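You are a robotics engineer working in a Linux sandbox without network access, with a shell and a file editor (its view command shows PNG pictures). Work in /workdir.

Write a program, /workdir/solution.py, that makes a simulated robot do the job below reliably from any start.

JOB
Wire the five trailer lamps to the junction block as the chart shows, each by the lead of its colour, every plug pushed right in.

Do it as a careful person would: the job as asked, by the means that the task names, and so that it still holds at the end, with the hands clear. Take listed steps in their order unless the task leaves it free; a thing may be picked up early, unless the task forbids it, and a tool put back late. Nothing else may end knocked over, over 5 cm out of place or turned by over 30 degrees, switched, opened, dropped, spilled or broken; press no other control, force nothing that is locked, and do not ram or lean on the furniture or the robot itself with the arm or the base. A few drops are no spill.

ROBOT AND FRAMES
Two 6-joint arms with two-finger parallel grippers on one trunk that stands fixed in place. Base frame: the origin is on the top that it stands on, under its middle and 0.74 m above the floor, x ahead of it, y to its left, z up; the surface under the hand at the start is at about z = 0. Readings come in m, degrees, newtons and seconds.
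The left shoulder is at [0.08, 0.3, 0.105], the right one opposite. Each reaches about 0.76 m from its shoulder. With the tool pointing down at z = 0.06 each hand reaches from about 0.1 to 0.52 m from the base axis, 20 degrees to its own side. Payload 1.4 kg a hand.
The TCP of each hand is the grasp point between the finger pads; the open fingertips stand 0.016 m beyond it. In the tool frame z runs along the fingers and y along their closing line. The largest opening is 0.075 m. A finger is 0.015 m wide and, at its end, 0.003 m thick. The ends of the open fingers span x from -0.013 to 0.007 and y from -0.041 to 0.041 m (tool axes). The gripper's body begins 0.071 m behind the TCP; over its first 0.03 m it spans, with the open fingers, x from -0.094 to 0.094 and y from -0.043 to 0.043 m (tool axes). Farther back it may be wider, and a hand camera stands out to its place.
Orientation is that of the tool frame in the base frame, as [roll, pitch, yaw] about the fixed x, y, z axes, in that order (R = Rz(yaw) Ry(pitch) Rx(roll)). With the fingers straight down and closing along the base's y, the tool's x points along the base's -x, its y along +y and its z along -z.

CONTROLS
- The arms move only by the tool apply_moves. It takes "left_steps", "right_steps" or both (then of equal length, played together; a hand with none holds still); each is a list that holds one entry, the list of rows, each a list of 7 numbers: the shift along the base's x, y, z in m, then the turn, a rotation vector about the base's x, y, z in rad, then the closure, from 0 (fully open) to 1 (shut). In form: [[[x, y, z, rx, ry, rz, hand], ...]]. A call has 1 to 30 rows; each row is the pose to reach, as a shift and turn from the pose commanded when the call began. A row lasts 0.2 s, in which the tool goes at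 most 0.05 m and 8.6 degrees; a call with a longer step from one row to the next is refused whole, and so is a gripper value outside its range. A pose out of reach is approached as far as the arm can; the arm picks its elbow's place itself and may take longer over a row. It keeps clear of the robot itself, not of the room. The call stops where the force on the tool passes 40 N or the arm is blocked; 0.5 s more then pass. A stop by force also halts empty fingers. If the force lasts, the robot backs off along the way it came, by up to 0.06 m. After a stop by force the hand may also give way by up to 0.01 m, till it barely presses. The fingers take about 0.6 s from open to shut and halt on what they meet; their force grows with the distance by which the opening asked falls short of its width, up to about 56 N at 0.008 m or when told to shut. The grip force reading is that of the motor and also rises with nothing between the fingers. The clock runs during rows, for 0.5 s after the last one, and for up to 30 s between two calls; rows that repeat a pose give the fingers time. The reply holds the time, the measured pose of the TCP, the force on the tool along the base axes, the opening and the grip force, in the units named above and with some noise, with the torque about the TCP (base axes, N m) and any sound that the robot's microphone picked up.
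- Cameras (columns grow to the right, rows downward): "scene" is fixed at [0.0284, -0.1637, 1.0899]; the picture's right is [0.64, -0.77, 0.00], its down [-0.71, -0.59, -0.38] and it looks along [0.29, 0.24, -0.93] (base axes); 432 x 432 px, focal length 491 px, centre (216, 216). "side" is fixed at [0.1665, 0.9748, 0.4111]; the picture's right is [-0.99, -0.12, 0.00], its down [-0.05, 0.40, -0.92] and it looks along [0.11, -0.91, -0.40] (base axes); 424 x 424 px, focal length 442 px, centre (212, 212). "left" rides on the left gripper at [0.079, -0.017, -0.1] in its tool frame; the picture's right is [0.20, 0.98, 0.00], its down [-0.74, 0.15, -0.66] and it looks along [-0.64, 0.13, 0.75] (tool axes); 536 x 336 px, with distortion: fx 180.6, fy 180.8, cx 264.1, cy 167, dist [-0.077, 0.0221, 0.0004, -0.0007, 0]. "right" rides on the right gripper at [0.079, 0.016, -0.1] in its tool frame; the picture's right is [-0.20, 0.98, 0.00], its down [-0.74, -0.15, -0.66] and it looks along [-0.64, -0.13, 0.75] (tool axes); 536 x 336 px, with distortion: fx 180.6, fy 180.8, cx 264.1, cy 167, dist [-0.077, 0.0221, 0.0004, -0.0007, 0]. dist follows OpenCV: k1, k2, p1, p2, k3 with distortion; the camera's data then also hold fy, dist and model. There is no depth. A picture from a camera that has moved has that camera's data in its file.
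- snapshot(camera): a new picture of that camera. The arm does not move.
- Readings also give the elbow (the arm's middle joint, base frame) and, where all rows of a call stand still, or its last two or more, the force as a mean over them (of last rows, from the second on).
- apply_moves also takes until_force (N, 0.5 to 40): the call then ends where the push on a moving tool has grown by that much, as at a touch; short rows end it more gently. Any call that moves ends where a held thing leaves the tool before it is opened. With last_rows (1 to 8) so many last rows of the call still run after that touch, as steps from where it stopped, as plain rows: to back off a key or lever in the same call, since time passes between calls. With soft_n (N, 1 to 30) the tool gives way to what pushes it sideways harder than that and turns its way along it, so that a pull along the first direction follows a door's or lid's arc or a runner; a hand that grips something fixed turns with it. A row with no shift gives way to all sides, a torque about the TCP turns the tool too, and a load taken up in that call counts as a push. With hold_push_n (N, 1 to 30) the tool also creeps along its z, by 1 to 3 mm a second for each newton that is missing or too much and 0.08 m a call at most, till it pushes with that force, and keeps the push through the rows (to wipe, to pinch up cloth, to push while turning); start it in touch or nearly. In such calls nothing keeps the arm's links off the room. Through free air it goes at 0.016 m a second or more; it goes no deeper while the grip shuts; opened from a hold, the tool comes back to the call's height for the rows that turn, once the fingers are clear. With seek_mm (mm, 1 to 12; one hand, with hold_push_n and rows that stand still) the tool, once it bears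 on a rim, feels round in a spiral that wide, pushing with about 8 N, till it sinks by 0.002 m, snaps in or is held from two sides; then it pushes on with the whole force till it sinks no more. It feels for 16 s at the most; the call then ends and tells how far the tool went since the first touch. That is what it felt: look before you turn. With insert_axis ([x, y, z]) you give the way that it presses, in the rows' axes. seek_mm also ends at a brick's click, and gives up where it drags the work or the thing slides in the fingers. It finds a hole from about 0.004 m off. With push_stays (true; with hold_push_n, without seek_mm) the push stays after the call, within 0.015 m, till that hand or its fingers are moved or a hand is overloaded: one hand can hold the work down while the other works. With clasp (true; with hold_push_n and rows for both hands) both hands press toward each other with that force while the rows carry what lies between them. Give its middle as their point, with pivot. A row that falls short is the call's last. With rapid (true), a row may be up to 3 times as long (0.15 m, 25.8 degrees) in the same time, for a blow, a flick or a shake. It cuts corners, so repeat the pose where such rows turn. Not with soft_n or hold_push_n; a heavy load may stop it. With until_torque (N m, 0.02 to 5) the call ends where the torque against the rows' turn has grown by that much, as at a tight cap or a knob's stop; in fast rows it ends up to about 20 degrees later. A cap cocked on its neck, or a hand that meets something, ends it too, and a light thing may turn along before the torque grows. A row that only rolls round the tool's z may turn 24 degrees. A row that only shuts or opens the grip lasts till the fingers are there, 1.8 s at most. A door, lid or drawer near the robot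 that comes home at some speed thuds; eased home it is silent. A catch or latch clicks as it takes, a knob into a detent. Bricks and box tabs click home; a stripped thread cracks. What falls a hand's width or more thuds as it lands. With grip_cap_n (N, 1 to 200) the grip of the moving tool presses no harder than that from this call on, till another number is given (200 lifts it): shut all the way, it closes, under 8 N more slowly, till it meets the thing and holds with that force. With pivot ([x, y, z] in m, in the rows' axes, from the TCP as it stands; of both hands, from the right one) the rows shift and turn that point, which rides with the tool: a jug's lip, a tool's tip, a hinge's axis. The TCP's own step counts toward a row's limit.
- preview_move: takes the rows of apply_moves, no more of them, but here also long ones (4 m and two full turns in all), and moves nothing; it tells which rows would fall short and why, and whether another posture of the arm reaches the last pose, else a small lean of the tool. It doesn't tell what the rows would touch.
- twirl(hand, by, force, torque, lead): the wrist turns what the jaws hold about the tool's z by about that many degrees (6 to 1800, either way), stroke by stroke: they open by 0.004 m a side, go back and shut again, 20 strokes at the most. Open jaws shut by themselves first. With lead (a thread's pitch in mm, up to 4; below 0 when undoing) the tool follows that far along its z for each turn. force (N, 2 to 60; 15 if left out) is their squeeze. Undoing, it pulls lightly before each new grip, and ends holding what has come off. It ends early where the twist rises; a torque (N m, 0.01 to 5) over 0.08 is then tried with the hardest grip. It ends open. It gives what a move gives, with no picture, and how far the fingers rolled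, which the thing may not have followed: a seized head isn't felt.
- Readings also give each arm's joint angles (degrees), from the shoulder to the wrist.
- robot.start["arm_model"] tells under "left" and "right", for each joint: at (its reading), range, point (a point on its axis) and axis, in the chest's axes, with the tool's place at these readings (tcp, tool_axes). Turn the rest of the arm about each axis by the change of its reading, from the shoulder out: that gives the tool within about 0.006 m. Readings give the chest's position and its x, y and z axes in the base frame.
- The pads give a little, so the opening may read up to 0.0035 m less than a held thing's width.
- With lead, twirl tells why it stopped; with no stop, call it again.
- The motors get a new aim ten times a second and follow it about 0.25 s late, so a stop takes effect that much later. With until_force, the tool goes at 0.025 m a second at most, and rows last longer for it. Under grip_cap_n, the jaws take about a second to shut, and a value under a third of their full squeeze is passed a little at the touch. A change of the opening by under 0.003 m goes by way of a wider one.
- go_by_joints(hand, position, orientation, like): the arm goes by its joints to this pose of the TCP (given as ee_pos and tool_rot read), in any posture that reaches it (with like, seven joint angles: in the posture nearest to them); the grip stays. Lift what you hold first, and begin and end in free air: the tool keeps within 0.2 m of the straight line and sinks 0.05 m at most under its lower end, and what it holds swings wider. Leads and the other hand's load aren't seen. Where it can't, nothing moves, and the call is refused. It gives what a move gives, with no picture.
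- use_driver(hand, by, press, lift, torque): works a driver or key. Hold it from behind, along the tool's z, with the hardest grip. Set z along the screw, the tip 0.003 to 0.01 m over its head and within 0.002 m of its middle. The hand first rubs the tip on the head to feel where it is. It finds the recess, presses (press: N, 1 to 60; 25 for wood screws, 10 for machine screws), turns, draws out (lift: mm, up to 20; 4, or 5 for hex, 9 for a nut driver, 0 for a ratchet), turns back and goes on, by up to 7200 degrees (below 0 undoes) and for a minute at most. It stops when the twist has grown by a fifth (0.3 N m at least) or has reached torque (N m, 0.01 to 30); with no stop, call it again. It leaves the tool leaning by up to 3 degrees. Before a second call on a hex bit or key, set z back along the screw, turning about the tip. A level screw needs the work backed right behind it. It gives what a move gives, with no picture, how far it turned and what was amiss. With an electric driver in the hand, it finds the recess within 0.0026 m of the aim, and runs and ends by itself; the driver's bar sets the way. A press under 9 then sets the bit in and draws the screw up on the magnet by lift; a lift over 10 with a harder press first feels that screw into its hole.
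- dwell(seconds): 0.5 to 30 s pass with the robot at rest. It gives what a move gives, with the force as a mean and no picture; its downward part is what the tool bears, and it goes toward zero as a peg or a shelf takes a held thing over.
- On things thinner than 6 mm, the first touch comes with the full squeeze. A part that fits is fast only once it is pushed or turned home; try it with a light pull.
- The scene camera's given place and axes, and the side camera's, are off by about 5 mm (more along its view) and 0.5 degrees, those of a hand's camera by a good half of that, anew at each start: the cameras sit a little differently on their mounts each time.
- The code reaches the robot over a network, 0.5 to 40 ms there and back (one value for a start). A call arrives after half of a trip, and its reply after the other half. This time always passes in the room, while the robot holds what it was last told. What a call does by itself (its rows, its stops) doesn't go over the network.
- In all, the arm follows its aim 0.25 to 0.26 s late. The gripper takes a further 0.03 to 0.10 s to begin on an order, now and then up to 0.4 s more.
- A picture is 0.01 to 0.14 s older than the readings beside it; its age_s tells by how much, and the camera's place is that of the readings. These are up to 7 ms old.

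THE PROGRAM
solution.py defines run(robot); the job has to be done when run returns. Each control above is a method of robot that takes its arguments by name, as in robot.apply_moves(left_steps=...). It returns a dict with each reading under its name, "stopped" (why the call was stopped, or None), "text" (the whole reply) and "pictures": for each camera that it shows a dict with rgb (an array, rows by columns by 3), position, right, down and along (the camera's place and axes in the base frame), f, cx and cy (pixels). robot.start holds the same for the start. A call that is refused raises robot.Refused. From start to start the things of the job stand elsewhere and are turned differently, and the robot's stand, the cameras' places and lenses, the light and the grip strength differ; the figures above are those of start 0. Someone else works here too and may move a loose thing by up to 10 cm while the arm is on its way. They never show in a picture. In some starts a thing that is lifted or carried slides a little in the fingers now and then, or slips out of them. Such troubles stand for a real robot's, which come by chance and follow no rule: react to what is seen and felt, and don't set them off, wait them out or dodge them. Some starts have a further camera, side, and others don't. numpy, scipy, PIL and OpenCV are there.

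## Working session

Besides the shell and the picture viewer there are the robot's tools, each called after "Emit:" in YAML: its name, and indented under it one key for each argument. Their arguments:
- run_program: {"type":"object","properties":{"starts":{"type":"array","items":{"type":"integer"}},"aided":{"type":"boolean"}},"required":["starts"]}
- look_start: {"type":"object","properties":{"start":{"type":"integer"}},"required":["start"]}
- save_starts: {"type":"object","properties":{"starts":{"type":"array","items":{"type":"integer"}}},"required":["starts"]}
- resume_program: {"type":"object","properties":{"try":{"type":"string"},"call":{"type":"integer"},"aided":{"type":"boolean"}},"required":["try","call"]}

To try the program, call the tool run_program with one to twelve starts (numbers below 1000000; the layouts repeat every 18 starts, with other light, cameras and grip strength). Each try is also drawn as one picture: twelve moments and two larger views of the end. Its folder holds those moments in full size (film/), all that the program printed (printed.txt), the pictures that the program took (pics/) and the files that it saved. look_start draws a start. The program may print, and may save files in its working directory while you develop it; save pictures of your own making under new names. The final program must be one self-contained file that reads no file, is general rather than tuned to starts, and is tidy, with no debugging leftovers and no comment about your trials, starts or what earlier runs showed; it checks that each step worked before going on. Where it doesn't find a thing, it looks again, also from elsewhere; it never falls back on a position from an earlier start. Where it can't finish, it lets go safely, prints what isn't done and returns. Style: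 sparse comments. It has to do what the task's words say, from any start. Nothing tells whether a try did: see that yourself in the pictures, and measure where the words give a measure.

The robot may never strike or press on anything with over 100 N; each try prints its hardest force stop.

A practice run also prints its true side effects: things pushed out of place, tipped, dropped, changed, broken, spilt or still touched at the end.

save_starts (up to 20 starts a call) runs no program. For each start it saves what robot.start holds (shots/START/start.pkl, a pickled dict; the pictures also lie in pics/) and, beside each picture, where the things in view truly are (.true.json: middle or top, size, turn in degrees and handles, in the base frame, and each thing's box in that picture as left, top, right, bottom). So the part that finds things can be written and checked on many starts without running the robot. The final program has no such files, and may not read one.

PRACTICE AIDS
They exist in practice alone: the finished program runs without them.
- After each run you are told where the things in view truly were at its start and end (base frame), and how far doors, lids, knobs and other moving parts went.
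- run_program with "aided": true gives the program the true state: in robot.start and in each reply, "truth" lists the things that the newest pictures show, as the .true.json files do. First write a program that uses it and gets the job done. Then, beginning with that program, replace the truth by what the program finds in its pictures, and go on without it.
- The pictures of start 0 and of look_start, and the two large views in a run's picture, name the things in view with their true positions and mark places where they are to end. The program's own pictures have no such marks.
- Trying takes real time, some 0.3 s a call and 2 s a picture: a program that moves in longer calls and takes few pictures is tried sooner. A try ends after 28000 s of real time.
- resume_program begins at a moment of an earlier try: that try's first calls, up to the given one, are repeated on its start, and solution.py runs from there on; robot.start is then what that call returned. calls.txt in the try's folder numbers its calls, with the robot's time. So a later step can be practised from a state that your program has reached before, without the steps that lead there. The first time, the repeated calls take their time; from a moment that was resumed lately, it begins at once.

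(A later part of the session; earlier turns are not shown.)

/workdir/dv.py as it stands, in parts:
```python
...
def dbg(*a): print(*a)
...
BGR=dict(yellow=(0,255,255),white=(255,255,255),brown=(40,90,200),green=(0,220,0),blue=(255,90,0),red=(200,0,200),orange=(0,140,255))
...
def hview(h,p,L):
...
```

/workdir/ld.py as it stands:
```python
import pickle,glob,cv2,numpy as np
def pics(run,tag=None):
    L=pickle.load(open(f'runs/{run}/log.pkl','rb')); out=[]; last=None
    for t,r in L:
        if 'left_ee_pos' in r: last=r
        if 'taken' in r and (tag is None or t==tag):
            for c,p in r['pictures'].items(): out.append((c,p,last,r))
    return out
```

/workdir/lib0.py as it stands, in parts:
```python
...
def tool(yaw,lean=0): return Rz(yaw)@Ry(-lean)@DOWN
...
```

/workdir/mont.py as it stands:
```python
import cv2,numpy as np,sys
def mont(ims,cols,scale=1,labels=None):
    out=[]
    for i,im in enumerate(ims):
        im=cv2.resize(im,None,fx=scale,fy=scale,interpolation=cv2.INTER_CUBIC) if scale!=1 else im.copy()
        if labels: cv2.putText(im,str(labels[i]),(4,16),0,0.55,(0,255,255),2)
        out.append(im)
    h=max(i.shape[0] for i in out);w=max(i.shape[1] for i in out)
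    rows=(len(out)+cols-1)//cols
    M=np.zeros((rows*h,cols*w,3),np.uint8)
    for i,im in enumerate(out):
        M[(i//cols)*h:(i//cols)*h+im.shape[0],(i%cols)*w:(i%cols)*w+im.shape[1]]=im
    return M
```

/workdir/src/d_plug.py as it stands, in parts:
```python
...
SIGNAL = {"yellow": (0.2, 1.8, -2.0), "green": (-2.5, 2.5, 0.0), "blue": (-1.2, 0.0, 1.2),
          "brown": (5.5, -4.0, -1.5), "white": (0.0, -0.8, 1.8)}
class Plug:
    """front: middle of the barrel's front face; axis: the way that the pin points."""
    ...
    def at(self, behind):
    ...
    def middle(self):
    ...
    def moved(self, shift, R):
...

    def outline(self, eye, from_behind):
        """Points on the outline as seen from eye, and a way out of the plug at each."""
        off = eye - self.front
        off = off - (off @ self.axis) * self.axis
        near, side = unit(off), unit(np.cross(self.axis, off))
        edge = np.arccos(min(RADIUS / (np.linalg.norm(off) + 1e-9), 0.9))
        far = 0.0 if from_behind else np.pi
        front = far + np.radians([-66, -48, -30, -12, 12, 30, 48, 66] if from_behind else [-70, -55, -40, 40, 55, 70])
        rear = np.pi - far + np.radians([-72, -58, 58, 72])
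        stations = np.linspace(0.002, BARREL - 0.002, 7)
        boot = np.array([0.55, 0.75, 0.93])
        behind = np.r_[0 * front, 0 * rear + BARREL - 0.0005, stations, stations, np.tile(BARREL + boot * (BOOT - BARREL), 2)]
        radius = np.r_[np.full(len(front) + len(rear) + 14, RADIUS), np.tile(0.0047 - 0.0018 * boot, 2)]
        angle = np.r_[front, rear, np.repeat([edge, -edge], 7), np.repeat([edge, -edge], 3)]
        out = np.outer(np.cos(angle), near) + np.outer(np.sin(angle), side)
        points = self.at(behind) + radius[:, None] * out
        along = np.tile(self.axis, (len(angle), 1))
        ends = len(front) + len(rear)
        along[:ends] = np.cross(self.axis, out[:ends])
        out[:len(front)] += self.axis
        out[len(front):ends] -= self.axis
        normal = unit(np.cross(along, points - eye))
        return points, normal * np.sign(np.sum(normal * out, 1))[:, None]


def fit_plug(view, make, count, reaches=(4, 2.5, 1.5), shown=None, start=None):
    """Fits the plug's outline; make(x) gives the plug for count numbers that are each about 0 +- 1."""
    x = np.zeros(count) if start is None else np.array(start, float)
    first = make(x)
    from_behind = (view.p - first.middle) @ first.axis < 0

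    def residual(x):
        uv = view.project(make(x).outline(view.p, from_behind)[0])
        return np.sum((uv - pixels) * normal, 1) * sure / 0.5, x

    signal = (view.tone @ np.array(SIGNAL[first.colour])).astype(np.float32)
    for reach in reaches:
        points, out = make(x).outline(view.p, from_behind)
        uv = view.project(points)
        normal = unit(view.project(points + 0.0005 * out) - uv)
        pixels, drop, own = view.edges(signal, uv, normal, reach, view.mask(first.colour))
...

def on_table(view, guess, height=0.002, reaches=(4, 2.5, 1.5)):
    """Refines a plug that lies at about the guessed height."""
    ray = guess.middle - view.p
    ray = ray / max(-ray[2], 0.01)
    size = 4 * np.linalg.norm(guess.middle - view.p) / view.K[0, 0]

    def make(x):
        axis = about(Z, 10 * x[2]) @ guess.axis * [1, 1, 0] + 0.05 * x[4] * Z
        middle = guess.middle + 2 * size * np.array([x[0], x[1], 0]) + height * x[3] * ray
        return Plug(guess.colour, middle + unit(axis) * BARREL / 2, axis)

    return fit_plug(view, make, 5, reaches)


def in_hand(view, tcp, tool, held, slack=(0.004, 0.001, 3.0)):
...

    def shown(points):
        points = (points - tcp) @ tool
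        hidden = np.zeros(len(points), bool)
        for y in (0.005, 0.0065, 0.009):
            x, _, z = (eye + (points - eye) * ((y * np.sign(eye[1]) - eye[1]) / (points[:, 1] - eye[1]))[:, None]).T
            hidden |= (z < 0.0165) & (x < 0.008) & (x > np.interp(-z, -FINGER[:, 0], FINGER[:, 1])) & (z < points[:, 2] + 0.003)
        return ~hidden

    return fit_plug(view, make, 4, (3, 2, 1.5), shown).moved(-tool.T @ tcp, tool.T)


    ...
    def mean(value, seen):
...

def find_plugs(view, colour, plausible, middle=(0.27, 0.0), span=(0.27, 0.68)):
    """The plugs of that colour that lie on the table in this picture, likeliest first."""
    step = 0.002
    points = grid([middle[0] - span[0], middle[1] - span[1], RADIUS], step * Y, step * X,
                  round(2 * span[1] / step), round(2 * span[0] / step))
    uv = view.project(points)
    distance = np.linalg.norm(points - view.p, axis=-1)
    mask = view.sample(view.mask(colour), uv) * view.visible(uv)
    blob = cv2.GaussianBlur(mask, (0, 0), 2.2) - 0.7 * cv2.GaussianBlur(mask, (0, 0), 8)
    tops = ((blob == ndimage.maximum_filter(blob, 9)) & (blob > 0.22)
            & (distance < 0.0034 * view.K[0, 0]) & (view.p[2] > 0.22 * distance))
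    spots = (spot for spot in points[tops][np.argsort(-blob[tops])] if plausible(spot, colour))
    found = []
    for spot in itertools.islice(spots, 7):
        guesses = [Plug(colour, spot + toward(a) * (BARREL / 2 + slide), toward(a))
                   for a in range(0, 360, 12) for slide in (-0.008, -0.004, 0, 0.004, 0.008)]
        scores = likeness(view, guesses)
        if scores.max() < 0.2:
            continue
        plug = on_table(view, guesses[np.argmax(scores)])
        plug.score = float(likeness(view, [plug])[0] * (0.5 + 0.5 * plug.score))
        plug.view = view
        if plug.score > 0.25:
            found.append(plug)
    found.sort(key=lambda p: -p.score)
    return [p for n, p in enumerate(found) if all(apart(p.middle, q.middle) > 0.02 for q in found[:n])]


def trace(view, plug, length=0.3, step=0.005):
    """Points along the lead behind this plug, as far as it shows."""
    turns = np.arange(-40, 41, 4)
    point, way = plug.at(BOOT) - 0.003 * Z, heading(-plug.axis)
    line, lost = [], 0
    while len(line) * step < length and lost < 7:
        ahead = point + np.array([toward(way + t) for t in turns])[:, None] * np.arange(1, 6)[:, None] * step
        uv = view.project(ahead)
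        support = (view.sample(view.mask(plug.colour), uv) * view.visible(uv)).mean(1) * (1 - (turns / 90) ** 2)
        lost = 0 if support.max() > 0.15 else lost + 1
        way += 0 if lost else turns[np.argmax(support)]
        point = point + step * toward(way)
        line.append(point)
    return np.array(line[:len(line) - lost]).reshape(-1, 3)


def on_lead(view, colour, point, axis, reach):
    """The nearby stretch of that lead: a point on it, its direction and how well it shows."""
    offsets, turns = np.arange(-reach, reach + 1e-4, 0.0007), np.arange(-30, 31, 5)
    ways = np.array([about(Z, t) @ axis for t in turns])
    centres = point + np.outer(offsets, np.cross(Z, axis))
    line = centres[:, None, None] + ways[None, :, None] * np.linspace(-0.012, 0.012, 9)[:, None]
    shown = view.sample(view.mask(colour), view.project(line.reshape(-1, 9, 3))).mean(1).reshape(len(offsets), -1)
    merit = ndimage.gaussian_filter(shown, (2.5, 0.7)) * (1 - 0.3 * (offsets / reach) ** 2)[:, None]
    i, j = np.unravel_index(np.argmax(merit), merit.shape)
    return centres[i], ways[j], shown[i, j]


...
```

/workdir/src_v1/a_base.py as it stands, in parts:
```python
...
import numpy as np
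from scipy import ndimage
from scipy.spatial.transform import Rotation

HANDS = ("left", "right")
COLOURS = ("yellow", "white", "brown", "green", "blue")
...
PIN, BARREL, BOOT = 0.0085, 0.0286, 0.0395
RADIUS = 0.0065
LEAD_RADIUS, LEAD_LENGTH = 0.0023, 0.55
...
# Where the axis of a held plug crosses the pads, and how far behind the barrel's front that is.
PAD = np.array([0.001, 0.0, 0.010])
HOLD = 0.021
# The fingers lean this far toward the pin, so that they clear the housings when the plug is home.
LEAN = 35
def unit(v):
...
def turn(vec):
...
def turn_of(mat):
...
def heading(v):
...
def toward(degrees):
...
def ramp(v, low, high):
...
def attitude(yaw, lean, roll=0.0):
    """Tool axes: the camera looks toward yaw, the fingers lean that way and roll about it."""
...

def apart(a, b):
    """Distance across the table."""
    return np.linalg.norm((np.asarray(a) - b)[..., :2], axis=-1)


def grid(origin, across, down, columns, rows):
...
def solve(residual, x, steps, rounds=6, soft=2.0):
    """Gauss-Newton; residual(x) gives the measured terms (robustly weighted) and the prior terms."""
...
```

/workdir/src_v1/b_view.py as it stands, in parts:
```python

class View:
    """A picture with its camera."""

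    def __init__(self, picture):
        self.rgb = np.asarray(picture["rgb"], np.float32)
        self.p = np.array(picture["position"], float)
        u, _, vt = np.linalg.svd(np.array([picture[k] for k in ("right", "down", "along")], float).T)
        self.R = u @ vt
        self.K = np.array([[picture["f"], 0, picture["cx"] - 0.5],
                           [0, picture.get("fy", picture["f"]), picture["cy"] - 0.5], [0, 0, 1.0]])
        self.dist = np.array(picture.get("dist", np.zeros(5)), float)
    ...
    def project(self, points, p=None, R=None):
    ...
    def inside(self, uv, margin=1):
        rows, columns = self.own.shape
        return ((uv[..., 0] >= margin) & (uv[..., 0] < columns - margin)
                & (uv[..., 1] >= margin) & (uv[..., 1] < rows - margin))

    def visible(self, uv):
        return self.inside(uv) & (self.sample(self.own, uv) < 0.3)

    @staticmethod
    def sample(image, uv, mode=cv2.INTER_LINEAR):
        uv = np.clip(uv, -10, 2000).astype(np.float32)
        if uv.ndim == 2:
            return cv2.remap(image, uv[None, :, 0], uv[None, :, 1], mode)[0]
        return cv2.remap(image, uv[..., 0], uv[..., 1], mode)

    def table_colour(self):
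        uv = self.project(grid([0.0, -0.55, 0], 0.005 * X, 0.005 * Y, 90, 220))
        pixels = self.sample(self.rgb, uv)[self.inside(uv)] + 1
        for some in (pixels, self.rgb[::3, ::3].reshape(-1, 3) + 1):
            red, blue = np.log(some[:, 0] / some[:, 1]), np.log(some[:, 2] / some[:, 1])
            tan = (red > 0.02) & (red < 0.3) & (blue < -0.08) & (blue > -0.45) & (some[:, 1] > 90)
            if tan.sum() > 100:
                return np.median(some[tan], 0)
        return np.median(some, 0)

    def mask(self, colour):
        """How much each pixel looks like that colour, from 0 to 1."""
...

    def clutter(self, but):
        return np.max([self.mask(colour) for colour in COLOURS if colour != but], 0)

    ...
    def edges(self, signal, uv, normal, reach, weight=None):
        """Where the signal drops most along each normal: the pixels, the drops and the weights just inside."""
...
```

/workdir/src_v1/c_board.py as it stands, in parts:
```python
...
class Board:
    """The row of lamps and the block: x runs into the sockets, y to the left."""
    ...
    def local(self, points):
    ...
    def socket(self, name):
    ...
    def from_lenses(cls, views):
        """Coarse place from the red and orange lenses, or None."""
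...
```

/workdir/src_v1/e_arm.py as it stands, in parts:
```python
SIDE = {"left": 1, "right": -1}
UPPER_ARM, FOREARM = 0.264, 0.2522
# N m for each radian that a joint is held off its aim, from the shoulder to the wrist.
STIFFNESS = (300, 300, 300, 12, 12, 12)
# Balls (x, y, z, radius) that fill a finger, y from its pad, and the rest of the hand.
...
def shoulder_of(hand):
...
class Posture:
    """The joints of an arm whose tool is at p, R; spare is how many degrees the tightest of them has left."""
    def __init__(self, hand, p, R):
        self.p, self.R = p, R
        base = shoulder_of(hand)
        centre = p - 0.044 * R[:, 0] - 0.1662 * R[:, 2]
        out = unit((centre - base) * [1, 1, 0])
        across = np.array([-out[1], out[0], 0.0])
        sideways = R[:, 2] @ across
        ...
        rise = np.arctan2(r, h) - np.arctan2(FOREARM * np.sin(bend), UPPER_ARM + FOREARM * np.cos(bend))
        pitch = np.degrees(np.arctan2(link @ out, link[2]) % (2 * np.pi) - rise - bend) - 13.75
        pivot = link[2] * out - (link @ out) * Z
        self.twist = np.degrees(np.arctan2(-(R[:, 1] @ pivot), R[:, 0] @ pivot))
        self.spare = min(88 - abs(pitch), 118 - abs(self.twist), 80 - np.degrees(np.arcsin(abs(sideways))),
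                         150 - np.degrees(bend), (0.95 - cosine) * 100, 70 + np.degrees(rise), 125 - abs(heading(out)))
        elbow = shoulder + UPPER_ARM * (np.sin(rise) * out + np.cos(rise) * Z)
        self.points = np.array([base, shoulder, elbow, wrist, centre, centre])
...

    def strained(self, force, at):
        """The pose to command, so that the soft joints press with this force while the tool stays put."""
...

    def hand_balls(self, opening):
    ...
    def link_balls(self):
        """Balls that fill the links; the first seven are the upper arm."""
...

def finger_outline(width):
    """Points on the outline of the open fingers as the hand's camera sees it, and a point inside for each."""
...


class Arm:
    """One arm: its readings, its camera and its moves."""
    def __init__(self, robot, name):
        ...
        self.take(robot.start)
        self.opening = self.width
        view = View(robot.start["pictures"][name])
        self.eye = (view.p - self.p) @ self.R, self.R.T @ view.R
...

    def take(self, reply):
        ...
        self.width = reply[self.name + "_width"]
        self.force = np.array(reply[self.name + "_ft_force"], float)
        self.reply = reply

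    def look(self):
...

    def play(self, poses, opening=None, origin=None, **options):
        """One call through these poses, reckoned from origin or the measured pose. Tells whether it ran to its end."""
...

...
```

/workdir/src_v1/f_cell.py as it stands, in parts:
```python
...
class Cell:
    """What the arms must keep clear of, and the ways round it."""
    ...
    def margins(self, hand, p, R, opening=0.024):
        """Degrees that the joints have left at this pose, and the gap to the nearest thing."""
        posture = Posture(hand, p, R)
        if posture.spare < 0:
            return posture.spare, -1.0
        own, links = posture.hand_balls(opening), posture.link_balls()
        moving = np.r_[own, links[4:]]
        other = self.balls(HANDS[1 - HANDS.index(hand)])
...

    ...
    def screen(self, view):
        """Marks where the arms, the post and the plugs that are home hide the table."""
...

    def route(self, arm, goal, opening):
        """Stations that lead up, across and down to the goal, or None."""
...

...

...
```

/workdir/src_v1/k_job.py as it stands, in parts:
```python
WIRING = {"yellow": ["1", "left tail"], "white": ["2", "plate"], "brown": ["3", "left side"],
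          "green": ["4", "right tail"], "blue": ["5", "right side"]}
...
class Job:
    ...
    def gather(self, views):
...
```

View /workdir/v/a.png

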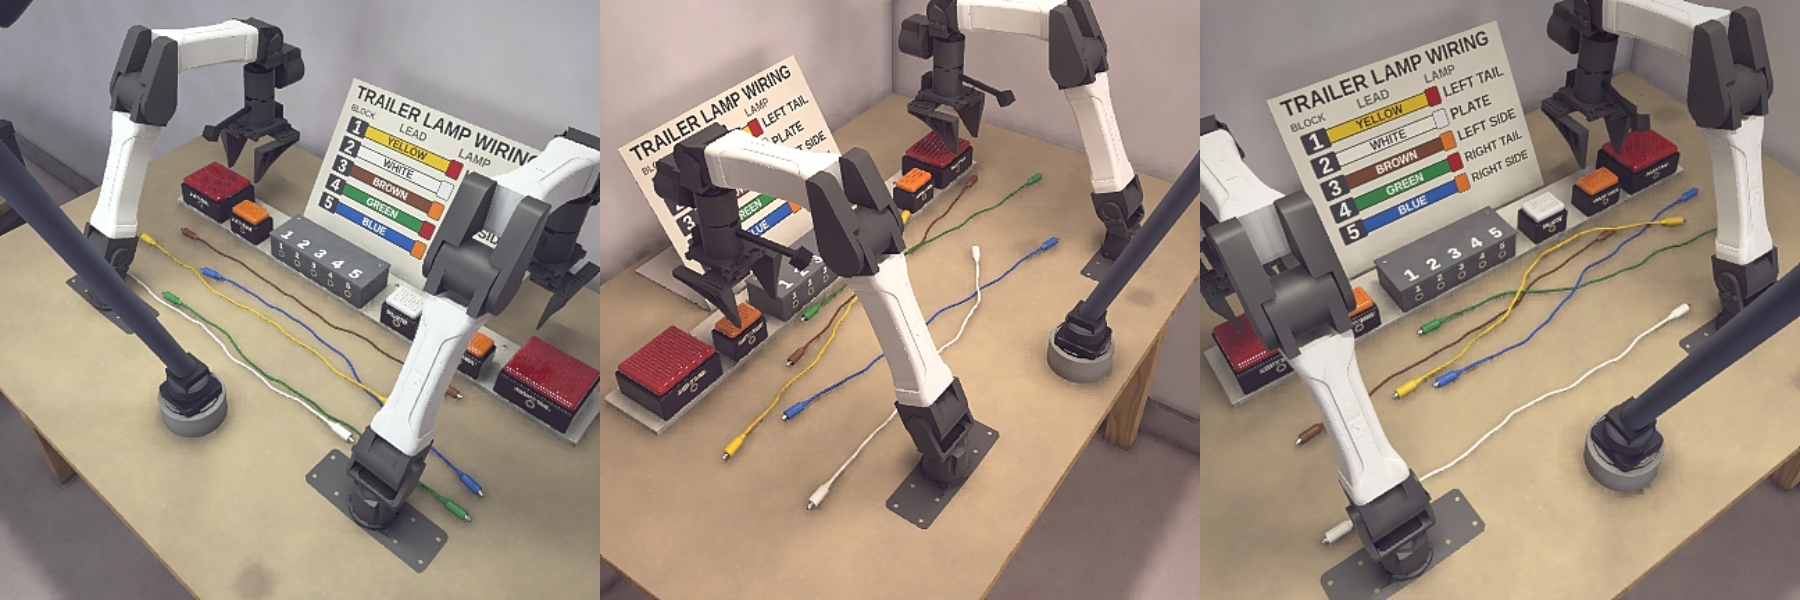

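```bash
cd /workdir
python3 - <<'E'
import re
s=open('src/a_base.py').read()
s=s.replace('''from scipy import ndimage
''','''from scipy import ndimage, sparse
from scipy.sparse.csgraph import dijkstra
''')
s=s.replace('''PAD = np.array([0.001, 0.0, 0.010])
HOLD = 0.021''','''PAD = np.array([0.0015, 0.0, 0.012])
HOLD = 0.017''')
s=s.replace('''def apart(a, b):''','''def tip_depth(R, opening):
    """How far the lowest corner of the fingertips lies under the TCP."""
    return -min((R @ [x, side * (opening / 2 + 0.0007), 0.016])[2] for x in (-0.0035, 0.007) for side in (-1, 1))


def apart(a, b):''')
open('src/a_base.py','w').write(s)

s=open('src/d_plug.py').read()
a=s.index('    def outline('); b=s.index('def on_table(')
s=s[:a]+'''    def outline(self, eye, from_behind):
        """Points on the outline as seen from eye, a way out of the plug at each, and which of them show."""
        off = eye - self.front
        lengthwise = off @ self.axis
        off = off - lengthwise * self.axis
        near, side = unit(off), unit(np.cross(self.axis, off))
        edge = np.arccos(min(RADIUS / (np.linalg.norm(off) + 1e-9), 0.9))
        far = 0.0 if from_behind else np.pi
        front = np.radians([-66, -48, -30, -12, 12, 30, 48, 66] if from_behind else [-70, -55, -40, 40, 55, 70])
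        rear = np.radians([-72, -58, -44, -30, 30, 44, 58, 72])
        stations = np.linspace(0.002, BARREL - 0.002, 7)
        boot = np.tile([0.006, 0.008, 0.010], 2)
        behind = np.r_[0 * front, 0 * rear + BARREL - 0.0005, stations, stations, BARREL + boot]
        radius = np.r_[np.full(len(front) + len(rear) + 14, RADIUS), boot_radius(boot)]
        angle = np.r_[far + front, np.pi - far + rear, np.repeat([edge, -edge], 7), np.repeat([edge, -edge], 3)]
        out = np.outer(np.cos(angle), near) + np.outer(np.sin(angle), side)
        points = self.at(behind) + radius[:, None] * out
        along = np.tile(self.axis, (len(angle), 1))
        ends = len(front) + len(rear)
        along[:ends] = np.cross(self.axis, out[:ends])
        out[:len(front)] += self.axis
        out[len(front):ends] -= self.axis
        normal = unit(np.cross(along, points - eye))
        slope = np.linalg.norm(off) / (abs(lengthwise + BARREL) + 1e-6)
        shows = np.ones(len(angle), bool)
        shows[len(front):ends] = RADIUS * np.abs(np.sin(rear)) > boot_radius(RADIUS * np.cos(rear) / slope) + 0.001
        shows[-6:] = np.hypot(boot * slope, boot_radius(boot)) > RADIUS + 0.001
        return points, normal * np.sign(np.sum(normal * out, 1))[:, None], shows


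def boot_radius(behind):
    return np.maximum(0.0047 - 0.165 * behind, LEAD_RADIUS)


def fit_plug(view, make, count, reaches=(4, 2.5, 1.5), hidden=None):
    """Fits the plug's outline; make(x) gives the plug for count numbers that are each about 0 +- 1."""
    x = np.zeros(count)
    first = make(x)
    from_behind = (view.p - first.middle) @ first.axis < 0

    def residual(x):
        uv = view.project(make(x).outline(view.p, from_behind)[0])
        return np.sum((uv - pixels) * normal, 1) * sure / 0.5, x

    signal = (view.tone @ np.array(SIGNAL[first.colour])).astype(np.float32)
    for reach in reaches:
        points, out, shows = make(x).outline(view.p, from_behind)
        if hidden:
            shows &= ~hidden(points)
        uv = view.project(points)
        normal = unit(view.project(points + 0.0005 * out) - uv)
        pixels, drop, own = view.edges(signal, uv, normal, reach, view.mask(first.colour))
        sure = ramp(drop, 0.015, 0.12) * (0.4 + 0.6 * own) * shows
        x = solve(residual, x, [0.01] * count, 3, soft=reach)
    plug = make(x)
    miss = residual(x)[0] * 0.5 / np.maximum(sure, 1e-6)
    plug.score = float(np.sum(np.minimum(2 * sure, 1) * (np.abs(miss) < 0.9)) / max(shows.sum(), 12))
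    return plug


'''+s[b:]
s=s.replace('''    def shown(points):
        points = (points - tcp) @ tool
        hidden = np.zeros(len(points), bool)
''','''    def hidden(points):
        points = (points - tcp) @ tool
        behind = np.zeros(len(points), bool)
''').replace('''            hidden |= (z''','''            behind |= (z''').replace('''        return ~hidden

    return fit_plug(view, make, 4, (3, 2, 1.5), shown).moved(-tool.T @ tcp, tool.T)
''','''        return behind

    return fit_plug(view, make, 4, (3, 2, 1.5), hidden).moved(-tool.T @ tcp, tool.T)


def in_socket(view, board, name, colour):
    """The plug that sits in this socket, wholly or partly."""
    def make(x, gap):
        axis = board.R @ unit([1, 0.07 * x[1], 0.07 * x[2]])
        return Plug(colour, board.socket(name) + 0.0005 * board.R @ [0, x[3], x[4]] - (gap + 0.002 * x[0]) * axis, axis)

    fits = [fit_plug(view, lambda x: make(x, gap), 5, (3, 2, 1.5)) for gap in (0.0, 0.005)]
    return max(fits, key=lambda plug: plug.score)
''')
s=s.replace('''middle=(0.27, 0.0), span=(0.27, 0.68)):''','''middle=(0.27, 0.0, RADIUS), span=(0.27, 0.68)):''')
s=s.replace('''    points = grid([middle[0] - span[0], middle[1] - span[1], RADIUS], step * Y, step * X,
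                  round(2 * span[1] / step), round(2 * span[0] / step))
    uv = view.project(points)
    distance = np.linalg.norm(points - view.p, axis=-1)
''','''    points = grid(np.subtract(middle, [*span, 0]), step * Y, step * X, round(2 * span[1] / step), round(2 * span[0] / step))
    uv = view.project(points)
''')
s=s.replace('''    tops = ((blob == ndimage.maximum_filter(blob, 9)) & (blob > 0.22)
            & (distance < 0.0034 * view.K[0, 0]) & (view.p[2] > 0.22 * distance))
''','''    tops = (blob == ndimage.maximum_filter(blob, 9)) & (blob > 0.22) & view.resolves(points)
''')
a=s.index('def trace('); b=s.index('def on_lead(')
s=s[:a]+s[b:]
s+='''

class Bench:
    """The table from above, put together from several pictures."""

    STEP = 0.004

    def __init__(self, views, board):
        self.views = views
        self.points = grid([0.04, -0.68, LEAD_RADIUS], self.STEP * Y, self.STEP * X, 341, 120)
        fine = self.points[:, :, None] + 0.001 * np.array([(-1, -1, 0), (-1, 1, 0), (1, -1, 0), (1, 1, 0)])
        clear = board.local(self.points)[..., 0] < -0.008
        self.seen = np.zeros(clear.shape, bool)
        self.shown = {colour: np.zeros(clear.shape, np.float32) for colour in COLOURS}
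        for view in views:
            uv = view.project(fine).reshape(len(fine), -1, 2)
            good = view.visible(uv).reshape(fine.shape[:3]).all(2) & view.resolves(self.points) & clear
            self.seen |= good
            for colour, shown in self.shown.items():
                np.maximum(shown, view.sample(view.mask(colour), uv).reshape(fine.shape[:3]).max(2) * good, shown)

    def others(self, colour):
        return np.max([shown for other, shown in self.shown.items() if other != colour], 0) > 0.4

    def clearance(self, colour, points):
        """How far each of these points is from the nearest lead of another colour."""
        free = ndimage.distance_transform_edt(~self.others(colour)).astype(np.float32) * self.STEP
        return View.sample(free, (points - self.points[0, 0])[..., 1::-1] / self.STEP)

    def trace(self, colour, start):
        """Points every 5 mm along that lead from start on, across hidden stretches, as far as it shows."""
        doubt = ramp(self.shown[colour], 0.5, 0.1) * np.where(self.seen & ~self.others(colour), 8.0, 1.0)
        index = np.arange(doubt.size).reshape(doubt.shape)
        rows, columns = doubt.shape
        links = [(index[:rows - i, max(-j, 0):columns - max(j, 0)].ravel(), index[i:, max(j, 0):columns + min(j, 0)].ravel(),
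                  np.hypot(i, j) * self.STEP) for i, j in ((0, 1), (1, -1), (1, 0), (1, 1))]
        a, b = (np.concatenate([link[k] for link in links]) for k in (0, 1))
        length = np.concatenate([np.full(len(link[0]), link[2]) for link in links])
        toll = length * (1 + doubt.flat[a] + doubt.flat[b])
        first = int(np.argmin(apart(self.points, start)))
        cost, before = dijkstra(sparse.csr_matrix((toll, (a, b)), (doubt.size,) * 2), False, first, True, limit=1.3)
        points, support = self.points.reshape(-1, 3), np.zeros(doubt.size)
        for n in np.argsort(cost)[1:np.isfinite(cost).sum()]:
            support[n] = support[before[n]] + self.STEP * (1 - min(doubt.flat[n] * 1.2, 3))
        chain = [int(np.argmax(support))]
        while before[chain[-1]] >= 0:
            chain.append(before[chain[-1]])
        line = ndimage.gaussian_filter1d(points[chain[::-1]], 1.5, axis=0, mode="nearest")
        run = np.r_[0, np.cumsum(apart(line[1:], line[:-1]))]
        return np.stack([np.interp(np.arange(0, run[-1] + 1e-6, 0.005), run, column) for column in line.T], 1)

    def shows(self, colour, points):
        return View.sample(ndimage.maximum_filter(self.shown[colour], 3), (points - self.points[0, 0])[..., 1::-1] / self.STEP)

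    def loose_end(self, colour, known):
        """A stand-in for a plug that doesn't show: where its lead goes out of sight, away from the known end."""
        likeliest = self.points.reshape(-1, 3)[np.argmax(ndimage.gaussian_filter(self.shown[colour], 4))]
        line = self.trace(colour, self.trace(colour, likeliest)[-1] if known is None else known)
        if len(line) < 12:
            return None
        axis = unit(line[-1] - line[-6])
        return Plug(colour, line[-1] + BOOT * axis, axis)
'''
open('src/d_plug.py','w').write(s)

s=open('src/b_view.py').read()
s=s.replace('''    @staticmethod
    def sample(''','''    def resolves(self, points):
        """Whether these points of the table are near enough, and seen steeply enough, to make out a plug."""
        distance = np.linalg.norm(points - self.p, axis=-1)
        return (distance < 0.0034 * self.K[0, 0]) & (self.p[2] - points[..., 2] > 0.22 * distance)

    @staticmethod
    def sample(''')
open('src/b_view.py','w').write(s)

s=open('src/e_arm.py').read()
s=s.replace('''        self.twist = np.degrees(np.arctan2(-(R[:, 1] @ pivot), R[:, 0] @ pivot))
        self.spare = min(88 - abs(pitch), 118 - abs(self.twist), 80 - np.degrees(np.arcsin(abs(sideways))),
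                         150 - np.degrees(bend), (0.95 - cosine) * 100, 70 + np.degrees(rise), 125 - abs(heading(out)))
''','''        twist = np.arctan2(-(R[:, 1] @ pivot), R[:, 0] @ pivot)
        self.joints = np.array([np.arctan2(out[1], out[0]), rise, bend, pitch, np.arcsin(sideways), twist])
        degrees = np.degrees(self.joints)
        self.spare = min((degrees - LIMITS[0]).min(), (LIMITS[1] - degrees).min(), (0.95 - cosine) * 100)
''')
s=s.replace('''        pitch = np.degrees(np.arctan2(link @ out, link[2]) % (2 * np.pi) - rise - bend) - 13.75
''','''        pitch = np.arctan2(link @ out, link[2]) % (2 * np.pi) - rise - bend
''')
s=s.replace('''UPPER_ARM, FOREARM = 0.264, 0.2522
''','''UPPER_ARM, FOREARM = 0.264, 0.2522
LIMITS = np.array([(-125, -70, 0, -74.25, -80, -118), (125, 110, 150, 101.75, 80, 118)])
''')
s=s.replace('''    def strained(self''','''    @staticmethod
    def pose(hand, joints):
        yaw, rise, bend, pitch, sideways, twist = joints
        out = toward(np.degrees(yaw))
        upper, fore, link, pivot = (np.sin(a) * out + np.cos(a) * Z for a in np.cumsum([rise, bend, pitch, np.pi / 2]))
        z = np.cos(sideways) * link + np.sin(sideways) * np.cross(Z, out)
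        x = np.cos(twist) * pivot + np.sin(twist) * np.cross(z, pivot)
        centre = shoulder_of(hand) + 0.02 * out + UPPER_ARM * upper + FOREARM * fore + 0.074 * link
        return centre + 0.044 * x + 0.1662 * z, np.c_[x, np.cross(z, x), z]

    def strained(self''')
s=s.replace('''        self.opening = self.width
        view = View(robot''','''        self.aim, self.opening = (self.p, self.R), self.width
        view = View(robot''')
s=s.replace('''        self.force = np.array(reply[self.name + "_ft_force"], float)
        self.reply = reply
''','''        self.heard = str(reply.get("heard") or "")
''')
a=s.index('    def play(self')
s=s[:a]+'''    def play(self, poses, opening=None):
        """Commands these poses, a row each. Tells whether they all ran."""
        self.opening = self.opening if opening is None else opening
        closure = float(np.clip(1 - self.opening / 0.075, 0, 1))
        while poses:
            turns = [turn_of(R @ self.aim[1].T) for _, R in poses[:30]]
            count = next((n for n, vec in enumerate(turns) if n and np.linalg.norm(vec) > 1.9), len(turns))
            rows = [[*map(float, p - self.aim[0]), *map(float, vec), closure] for (p, _), vec in zip(poses[:count], turns)]
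            reply = self.robot.apply_moves(**{self.name + "_steps": [rows]})
            self.take(reply)
            if reply["stopped"] or "out of reach" in reply["text"]:
                self.aim = self.p, self.R
                return False
            self.aim, poses = poses[count - 1], poses[count:]
        return True

    def go(self, *stations, step=0.04, opening=None, settle=0):
        """Moves in straight lines through these stations, making up for the joints' present lag if it is small."""
        lag, turned = self.aim[0] - self.p, self.aim[1] @ self.R.T
        if np.linalg.norm(lag) < 0.005:
            stations = [(p + lag, turned @ R) for p, R in stations]
        poses = straight([self.aim, *stations], step)
        return self.play(poses + poses[-1:] * settle, opening)

    def shift(self, by, **options):
        return self.go((self.p + by, self.R), **options)

    def grip(self, opening):
        return self.play([self.aim] * 2, opening)

    def ease(self):
        """Takes the strain off a tool that bears on something."""
        self.play(straight([self.aim, (self.p, self.R)], 0.02))

    def touch_down(self, p, R, doubt):
        """Lowers the hand toward p, which may be off by doubt in height, until the fingertips rest on the table."""
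        self.go((p + (doubt + 0.003) * Z, R), step=0.008)
        lag = self.aim[0] - self.p
        for height in np.arange(doubt - 0.003, -0.024, -0.005):
            ran = self.play(straight([self.aim, (p + lag + height * Z, self.aim[1])], 0.003))
            if not ran or self.p[2] > p[2] + height + 0.0033:
                break
        dbg("touch", height * 1e3, (self.p - p) * 1e3)
        self.play(straight([self.aim, (p + lag + (self.p[2] - p[2] - 0.0005) * Z, self.aim[1])], 0.01))
'''
s=s.replace('''def finger_outline(''','''def straight(stations, step):
    """Poses along straight lines through these stations, without the first."""
    poses = []
    for (p, R), (goal, final) in zip(stations, stations[1:]):
        vec = turn_of(final @ R.T)
        count = int(max(np.linalg.norm(goal - p) / step, np.linalg.norm(vec) / 0.11)) + 1
        poses += [(p + share * (goal - p), turn(share * vec) @ R) for share in np.arange(1, count + 1) / count]
    return poses


def swing(hand, stations, step):
    """Poses through these stations with every joint turning evenly, without the first."""
    joints = [Posture(hand, *station).joints for station in stations]
    poses = []
    for start, end in zip(joints, joints[1:]):
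        probe = [Posture.pose(hand, q) for q in np.linspace(start, end, 9)]
        rate = max(max(np.linalg.norm(b[0] - a[0]) / step, np.linalg.norm(turn_of(b[1] @ a[1].T)) / 0.125)
                   for a, b in zip(probe, probe[1:]))
        poses += [Posture.pose(hand, q) for q in np.linspace(start, end, int(8 * rate) + 2)[1:]]
    return poses


def finger_outline(''')
open('src/e_arm.py','w').write(s)

s=open('src/f_cell.py').read()
a=s.index('    def route(')
s=s[:a]+'''    def above(self, hand, p, R, height, opening=0.024, least=0.001):
        """The highest pose straight over this one, up to that height, that the arm can have."""
        while p[2] < height - 0.005:
            higher = p + min(0.015, height - p[2]) * Z
            spare, gap = self.margins(hand, higher, R, opening)
            if spare < 2 or gap < least:
                break
            p = higher
        return p, R

    def route(self, arm, goal, opening, step):
        """Poses that lead up, across and down to the goal, or None."""
        hand, base = arm.name, shoulder_of(arm.name) * [1, 1, 0]
        ends = [self.margins(hand, *pose, opening) for pose in (arm.aim, goal)]
        if ends[1][0] < 0.5:
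            return None
        least = min(0.004, *(gap - 0.002 for _, gap in ends))
        tightest = min(0.5, ends[0][0] - 0.5)
        up, over = (self.above(hand, *pose, 0.115 if pose[0][2] < 0.095 else 0, opening, least) for pose in (arm.aim, goal))
        twists = [Posture(hand, *pose).joints[5] for pose in (up, over)]

        def easy(share, keep):
            out = ((1 - share) * up[0] + share * over[0] - base) * [1, 1, 0]
            yaw = heading(out) - keep * np.degrees(np.interp(share, (0, 1), twists))
            return base + unit(out) * np.clip(np.linalg.norm(out), 0.26, 0.4) + 0.13 * Z, attitude(yaw, 20)

        def clear(p, R):
            spare, gap = self.margins(hand, p, R, opening)
            floor = min(0.095, *(end[2] + 0.3 * apart(p, end) for end in (up[0], over[0]))) - 0.012
            return spare > tightest and gap > least and p[2] > floor

        for keep, shares in ((1, ()), (0.8, (0.5,)), (0.8, (0.15, 0.85)), (0, (0.5,)), (0, (0, 1)), (0, (0, 0.5, 1))):
            across = swing(hand, [up, *(easy(share, keep) for share in shares), over], step)
            if all(clear(*pose) for pose in across):
                return straight([arm.aim, up], step) + across + straight([over, goal], 0.03)
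        return None
'''
s=s.replace('''        if posture.spare < 0:
            return posture.spare, -1.0
        own, links = posture.hand_balls(opening), posture.link_balls()
''','''        if posture.spare < -6:
            return posture.spare, -1.0
        own, links = posture.hand_balls(opening), posture.link_balls()
        if opening == 0:
            own = np.r_[posture.hand_balls(2 * RADIUS), [(*(p + R @ (PAD + HOLD * attitude(0, LEAN)[0])), 0.012)]]
''')
open('src/f_cell.py','w').write(s)
E
cat > t14.py <<'E'
from dv import *
import time
rng=np.random.default_rng(0); w=0
for _ in range(200):
    p=np.array([rng.uniform(.15,.4),rng.uniform(-.2,.5),.05]); R=attitude(rng.uniform(-100,100),rng.uniform(0,40),rng.uniform(-20,20)); P=Posture('left',p,R)
    if P.spare>0: q,S=Posture.pose('left',P.joints); w=max(w,np.abs(q-p).max(),np.abs(S-R).max())
print('fk err',w, np.degrees(Posture('left',np.array([.3,.3,.1]),attitude(30,20)).joints))
class Fake:
    def __init__(s,i): s.start=pickle.load(open(f'shots/{i}/start.pkl','rb'))
ims=[]
for i in (8,13,16,6):
    r=Fake(i); J=Job(r)
    J.board=Board.from_lenses([View(p) for p in r.start['pictures'].values()]); J.cell=Cell(J.board,J.arms); J.wiring=WIRING
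    J.views=[J.cell.screen(View(p) if k not in HANDS else hview(k,p,r.start)) for k,p in r.start['pictures'].items()]
    J.gather(J.views); t=time.time(); B=Bench(J.views,J.board); t1=time.time()-t
    im=np.clip(sum(B.shown[c][...,None]*np.array(BGR[c]) for c in COLOURS)*.6+40*~B.seen[...,None],0,255).astype(np.uint8); im=cv2.resize(im,None,fx=3,fy=3,interpolation=0)
    L=[]
    for p in J.plugs:
        line=B.trace(p.colour,p.at(BOOT)); L.append(len(line)*5)
        if p.axis[1]>0:
            for q in line[::2]: cv2.circle(im,tuple((((q-B.points[0,0])[1::-1]/B.STEP+.5)*3).astype(int)),1,(0,0,255),-1)
    print(i,L,t1,time.time()-t); ims.append(im[::-1,::-1])
cv2.imwrite('v/a.png',np.vstack(ims))
E
python3 t14.py
```

```text
fk err 6.42130792982698e-12 [ -1.96 -14.62 108.83  68.63  10.43 -30.38]
plugs ye(199,-227|-90|0.95) ye(212,382|90|0.95) wh(111,400|90|1.00) wh(111,-200|-90|1.00) br(284,-274|-88|0.90) br(279,337|93|0.84) gr(133,-377|-90|1.00) gr(122,207|95|1.00) bl(215,205|103|1.00) bl(180,-370|-99|0.94)
8 [620, 615, 655, 495, 40, 45, 605, 585, 350, 40] 0.27616095542907715 0.6723382472991943
plugs ye(321,444|95|1.00) ye(448,-135|-77|0.98) wh(283,-154|-56|1.00) wh(179,428|95|0.87) br(403,-345|-86|0.99) br(366,250|93|0.95) gr(296,-423|-102|1.00) gr(415,150|92|0.95) bl(306,330|80|0.96) bl(186,-259|-100|0.93)
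13 [750, 610, 610, 840, 590, 620, 585, 620, 500, 520] 0.21970081329345703 0.6562156677246094
plugs ye(257,175|93|0.98) ye(285,-394|-119|1.00) wh(127,-249|-88|1.00) wh(124,349|94|0.76) br(329,-274|-86|0.75) br(269,321|100|0.75) gr(335,83|88|0.92) bl(325,-489|-87|1.00) bl(237,117|86|0.95)
16 [620, 600, 600, 615, 465, 40, 270, 615, 625] 0.21012377738952637 0.6506783962249756
plugs ye(399,267|86|1.00) ye(392,-326|-95|1.00) wh(166,-360|-88|0.97) wh(164,209|95|0.77) br(405,-404|-97|1.00) br(366,181|95|0.95) gr(240,123|97|0.79) gr(210,-440|96|0.47) bl(286,-342|-84|0.95) bl(270,251|100|0.77)
6 [595, 595, 785, 585, 585, 585, 45, 40, 40, 65] 0.22362828254699707 0.6546437740325928
```

View /workdir/v/a.png

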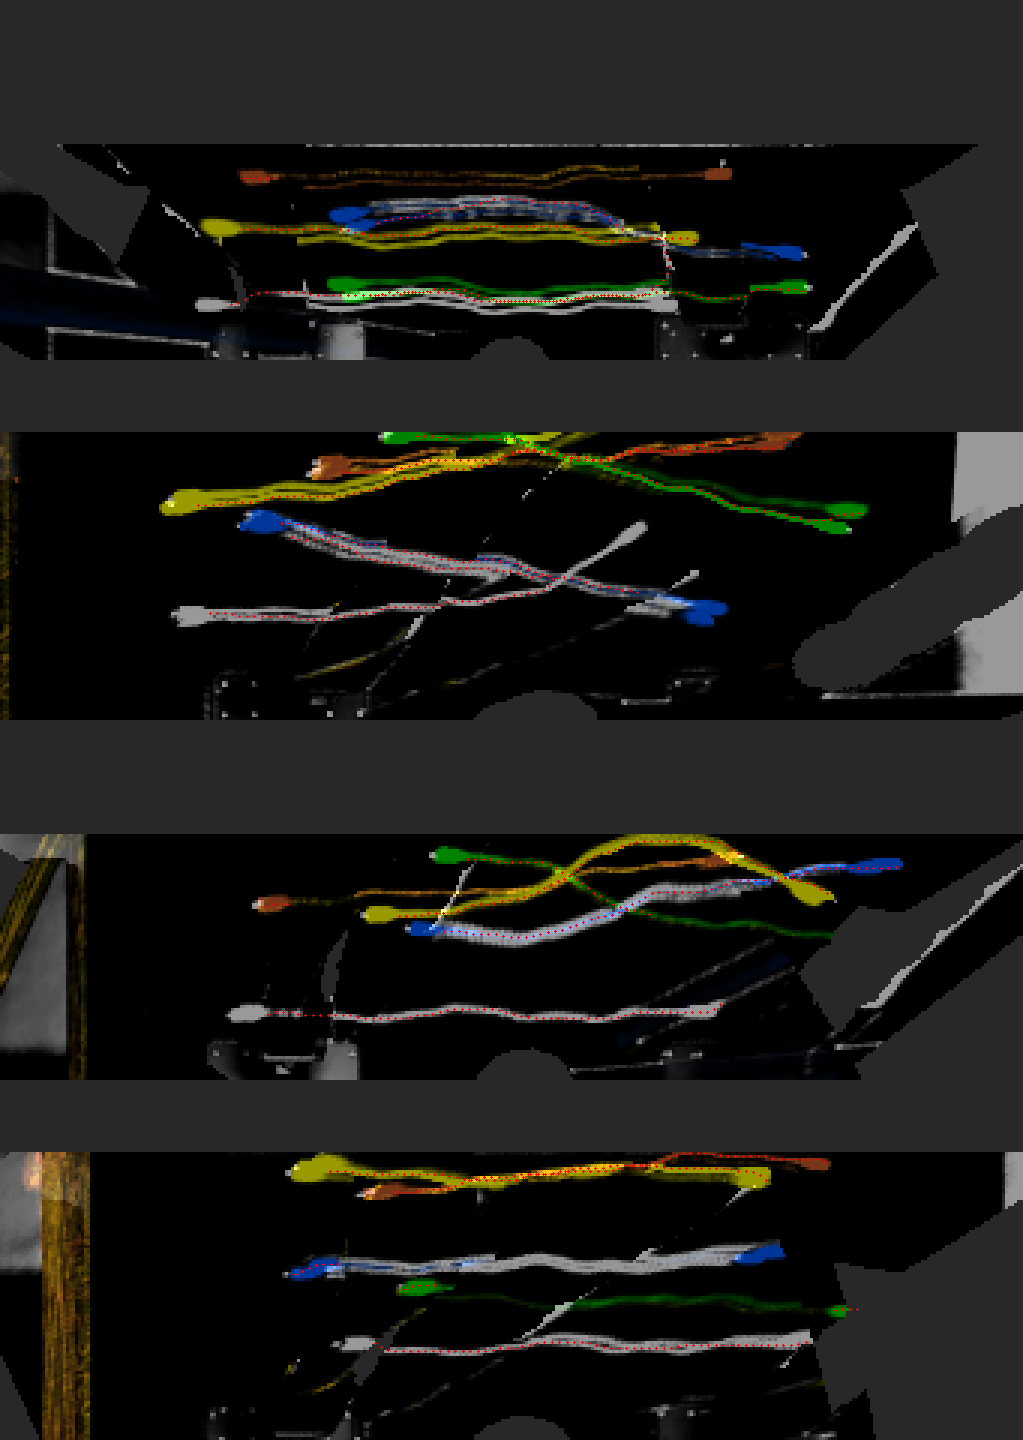

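```bash
cd /workdir && cat > t16.py <<'E'
from dv import *
D={c:[] for c in COLOURS}
for i in range(0,18,2):
    S=pickle.load(open(f'shots/{i}/start.pkl','rb'))
    for cam,p in S['pictures'].items():
        v=View(p); sm=cv2.GaussianBlur(v.tone,(0,0),1.1); bg=cv2.medianBlur(np.clip(sm*128,0,255).astype(np.uint8),17)/128.
        uv=v.project(grid([0.12,-0.45,0.003],0.003*Y,0.003*X,300,60)).reshape(-1,2); uv=uv[v.inside(uv)]
        if not len(uv): continue
        k=np.round(uv).astype(int); d=((sm-bg)/np.maximum(bg,.3))[k[:,1],k[:,0]]; b=bg[k[:,1],k[:,0]]
        for c in COLOURS:
            m=(v.mask(c)[k[:,1],k[:,0]]>0.85)&(np.abs(b-1).max(1)<0.25)&(np.linalg.norm(d,axis=1)>0.15)
            if m.sum()>15: D[c].append(unit(np.median(unit(d[m]),0)))
for c in D: a=np.array(D[c]); print(c,len(a),np.median(a,0),a.std(0))
E
python3 t16.py
```

```text
yellow 4 [ 0.43  0.29 -0.86] [0.11 0.11 0.06]
white 19 [0.33 0.51 0.8 ] [0.07 0.03 0.04]
brown 3 [-0.42 -0.64 -0.64] [0.03 0.01 0.01]
green 15 [-0.79 -0.27 -0.54] [0.03 0.06 0.02]
blue 18 [-0.8  -0.51  0.26] [0.02 0.05 0.13]
```

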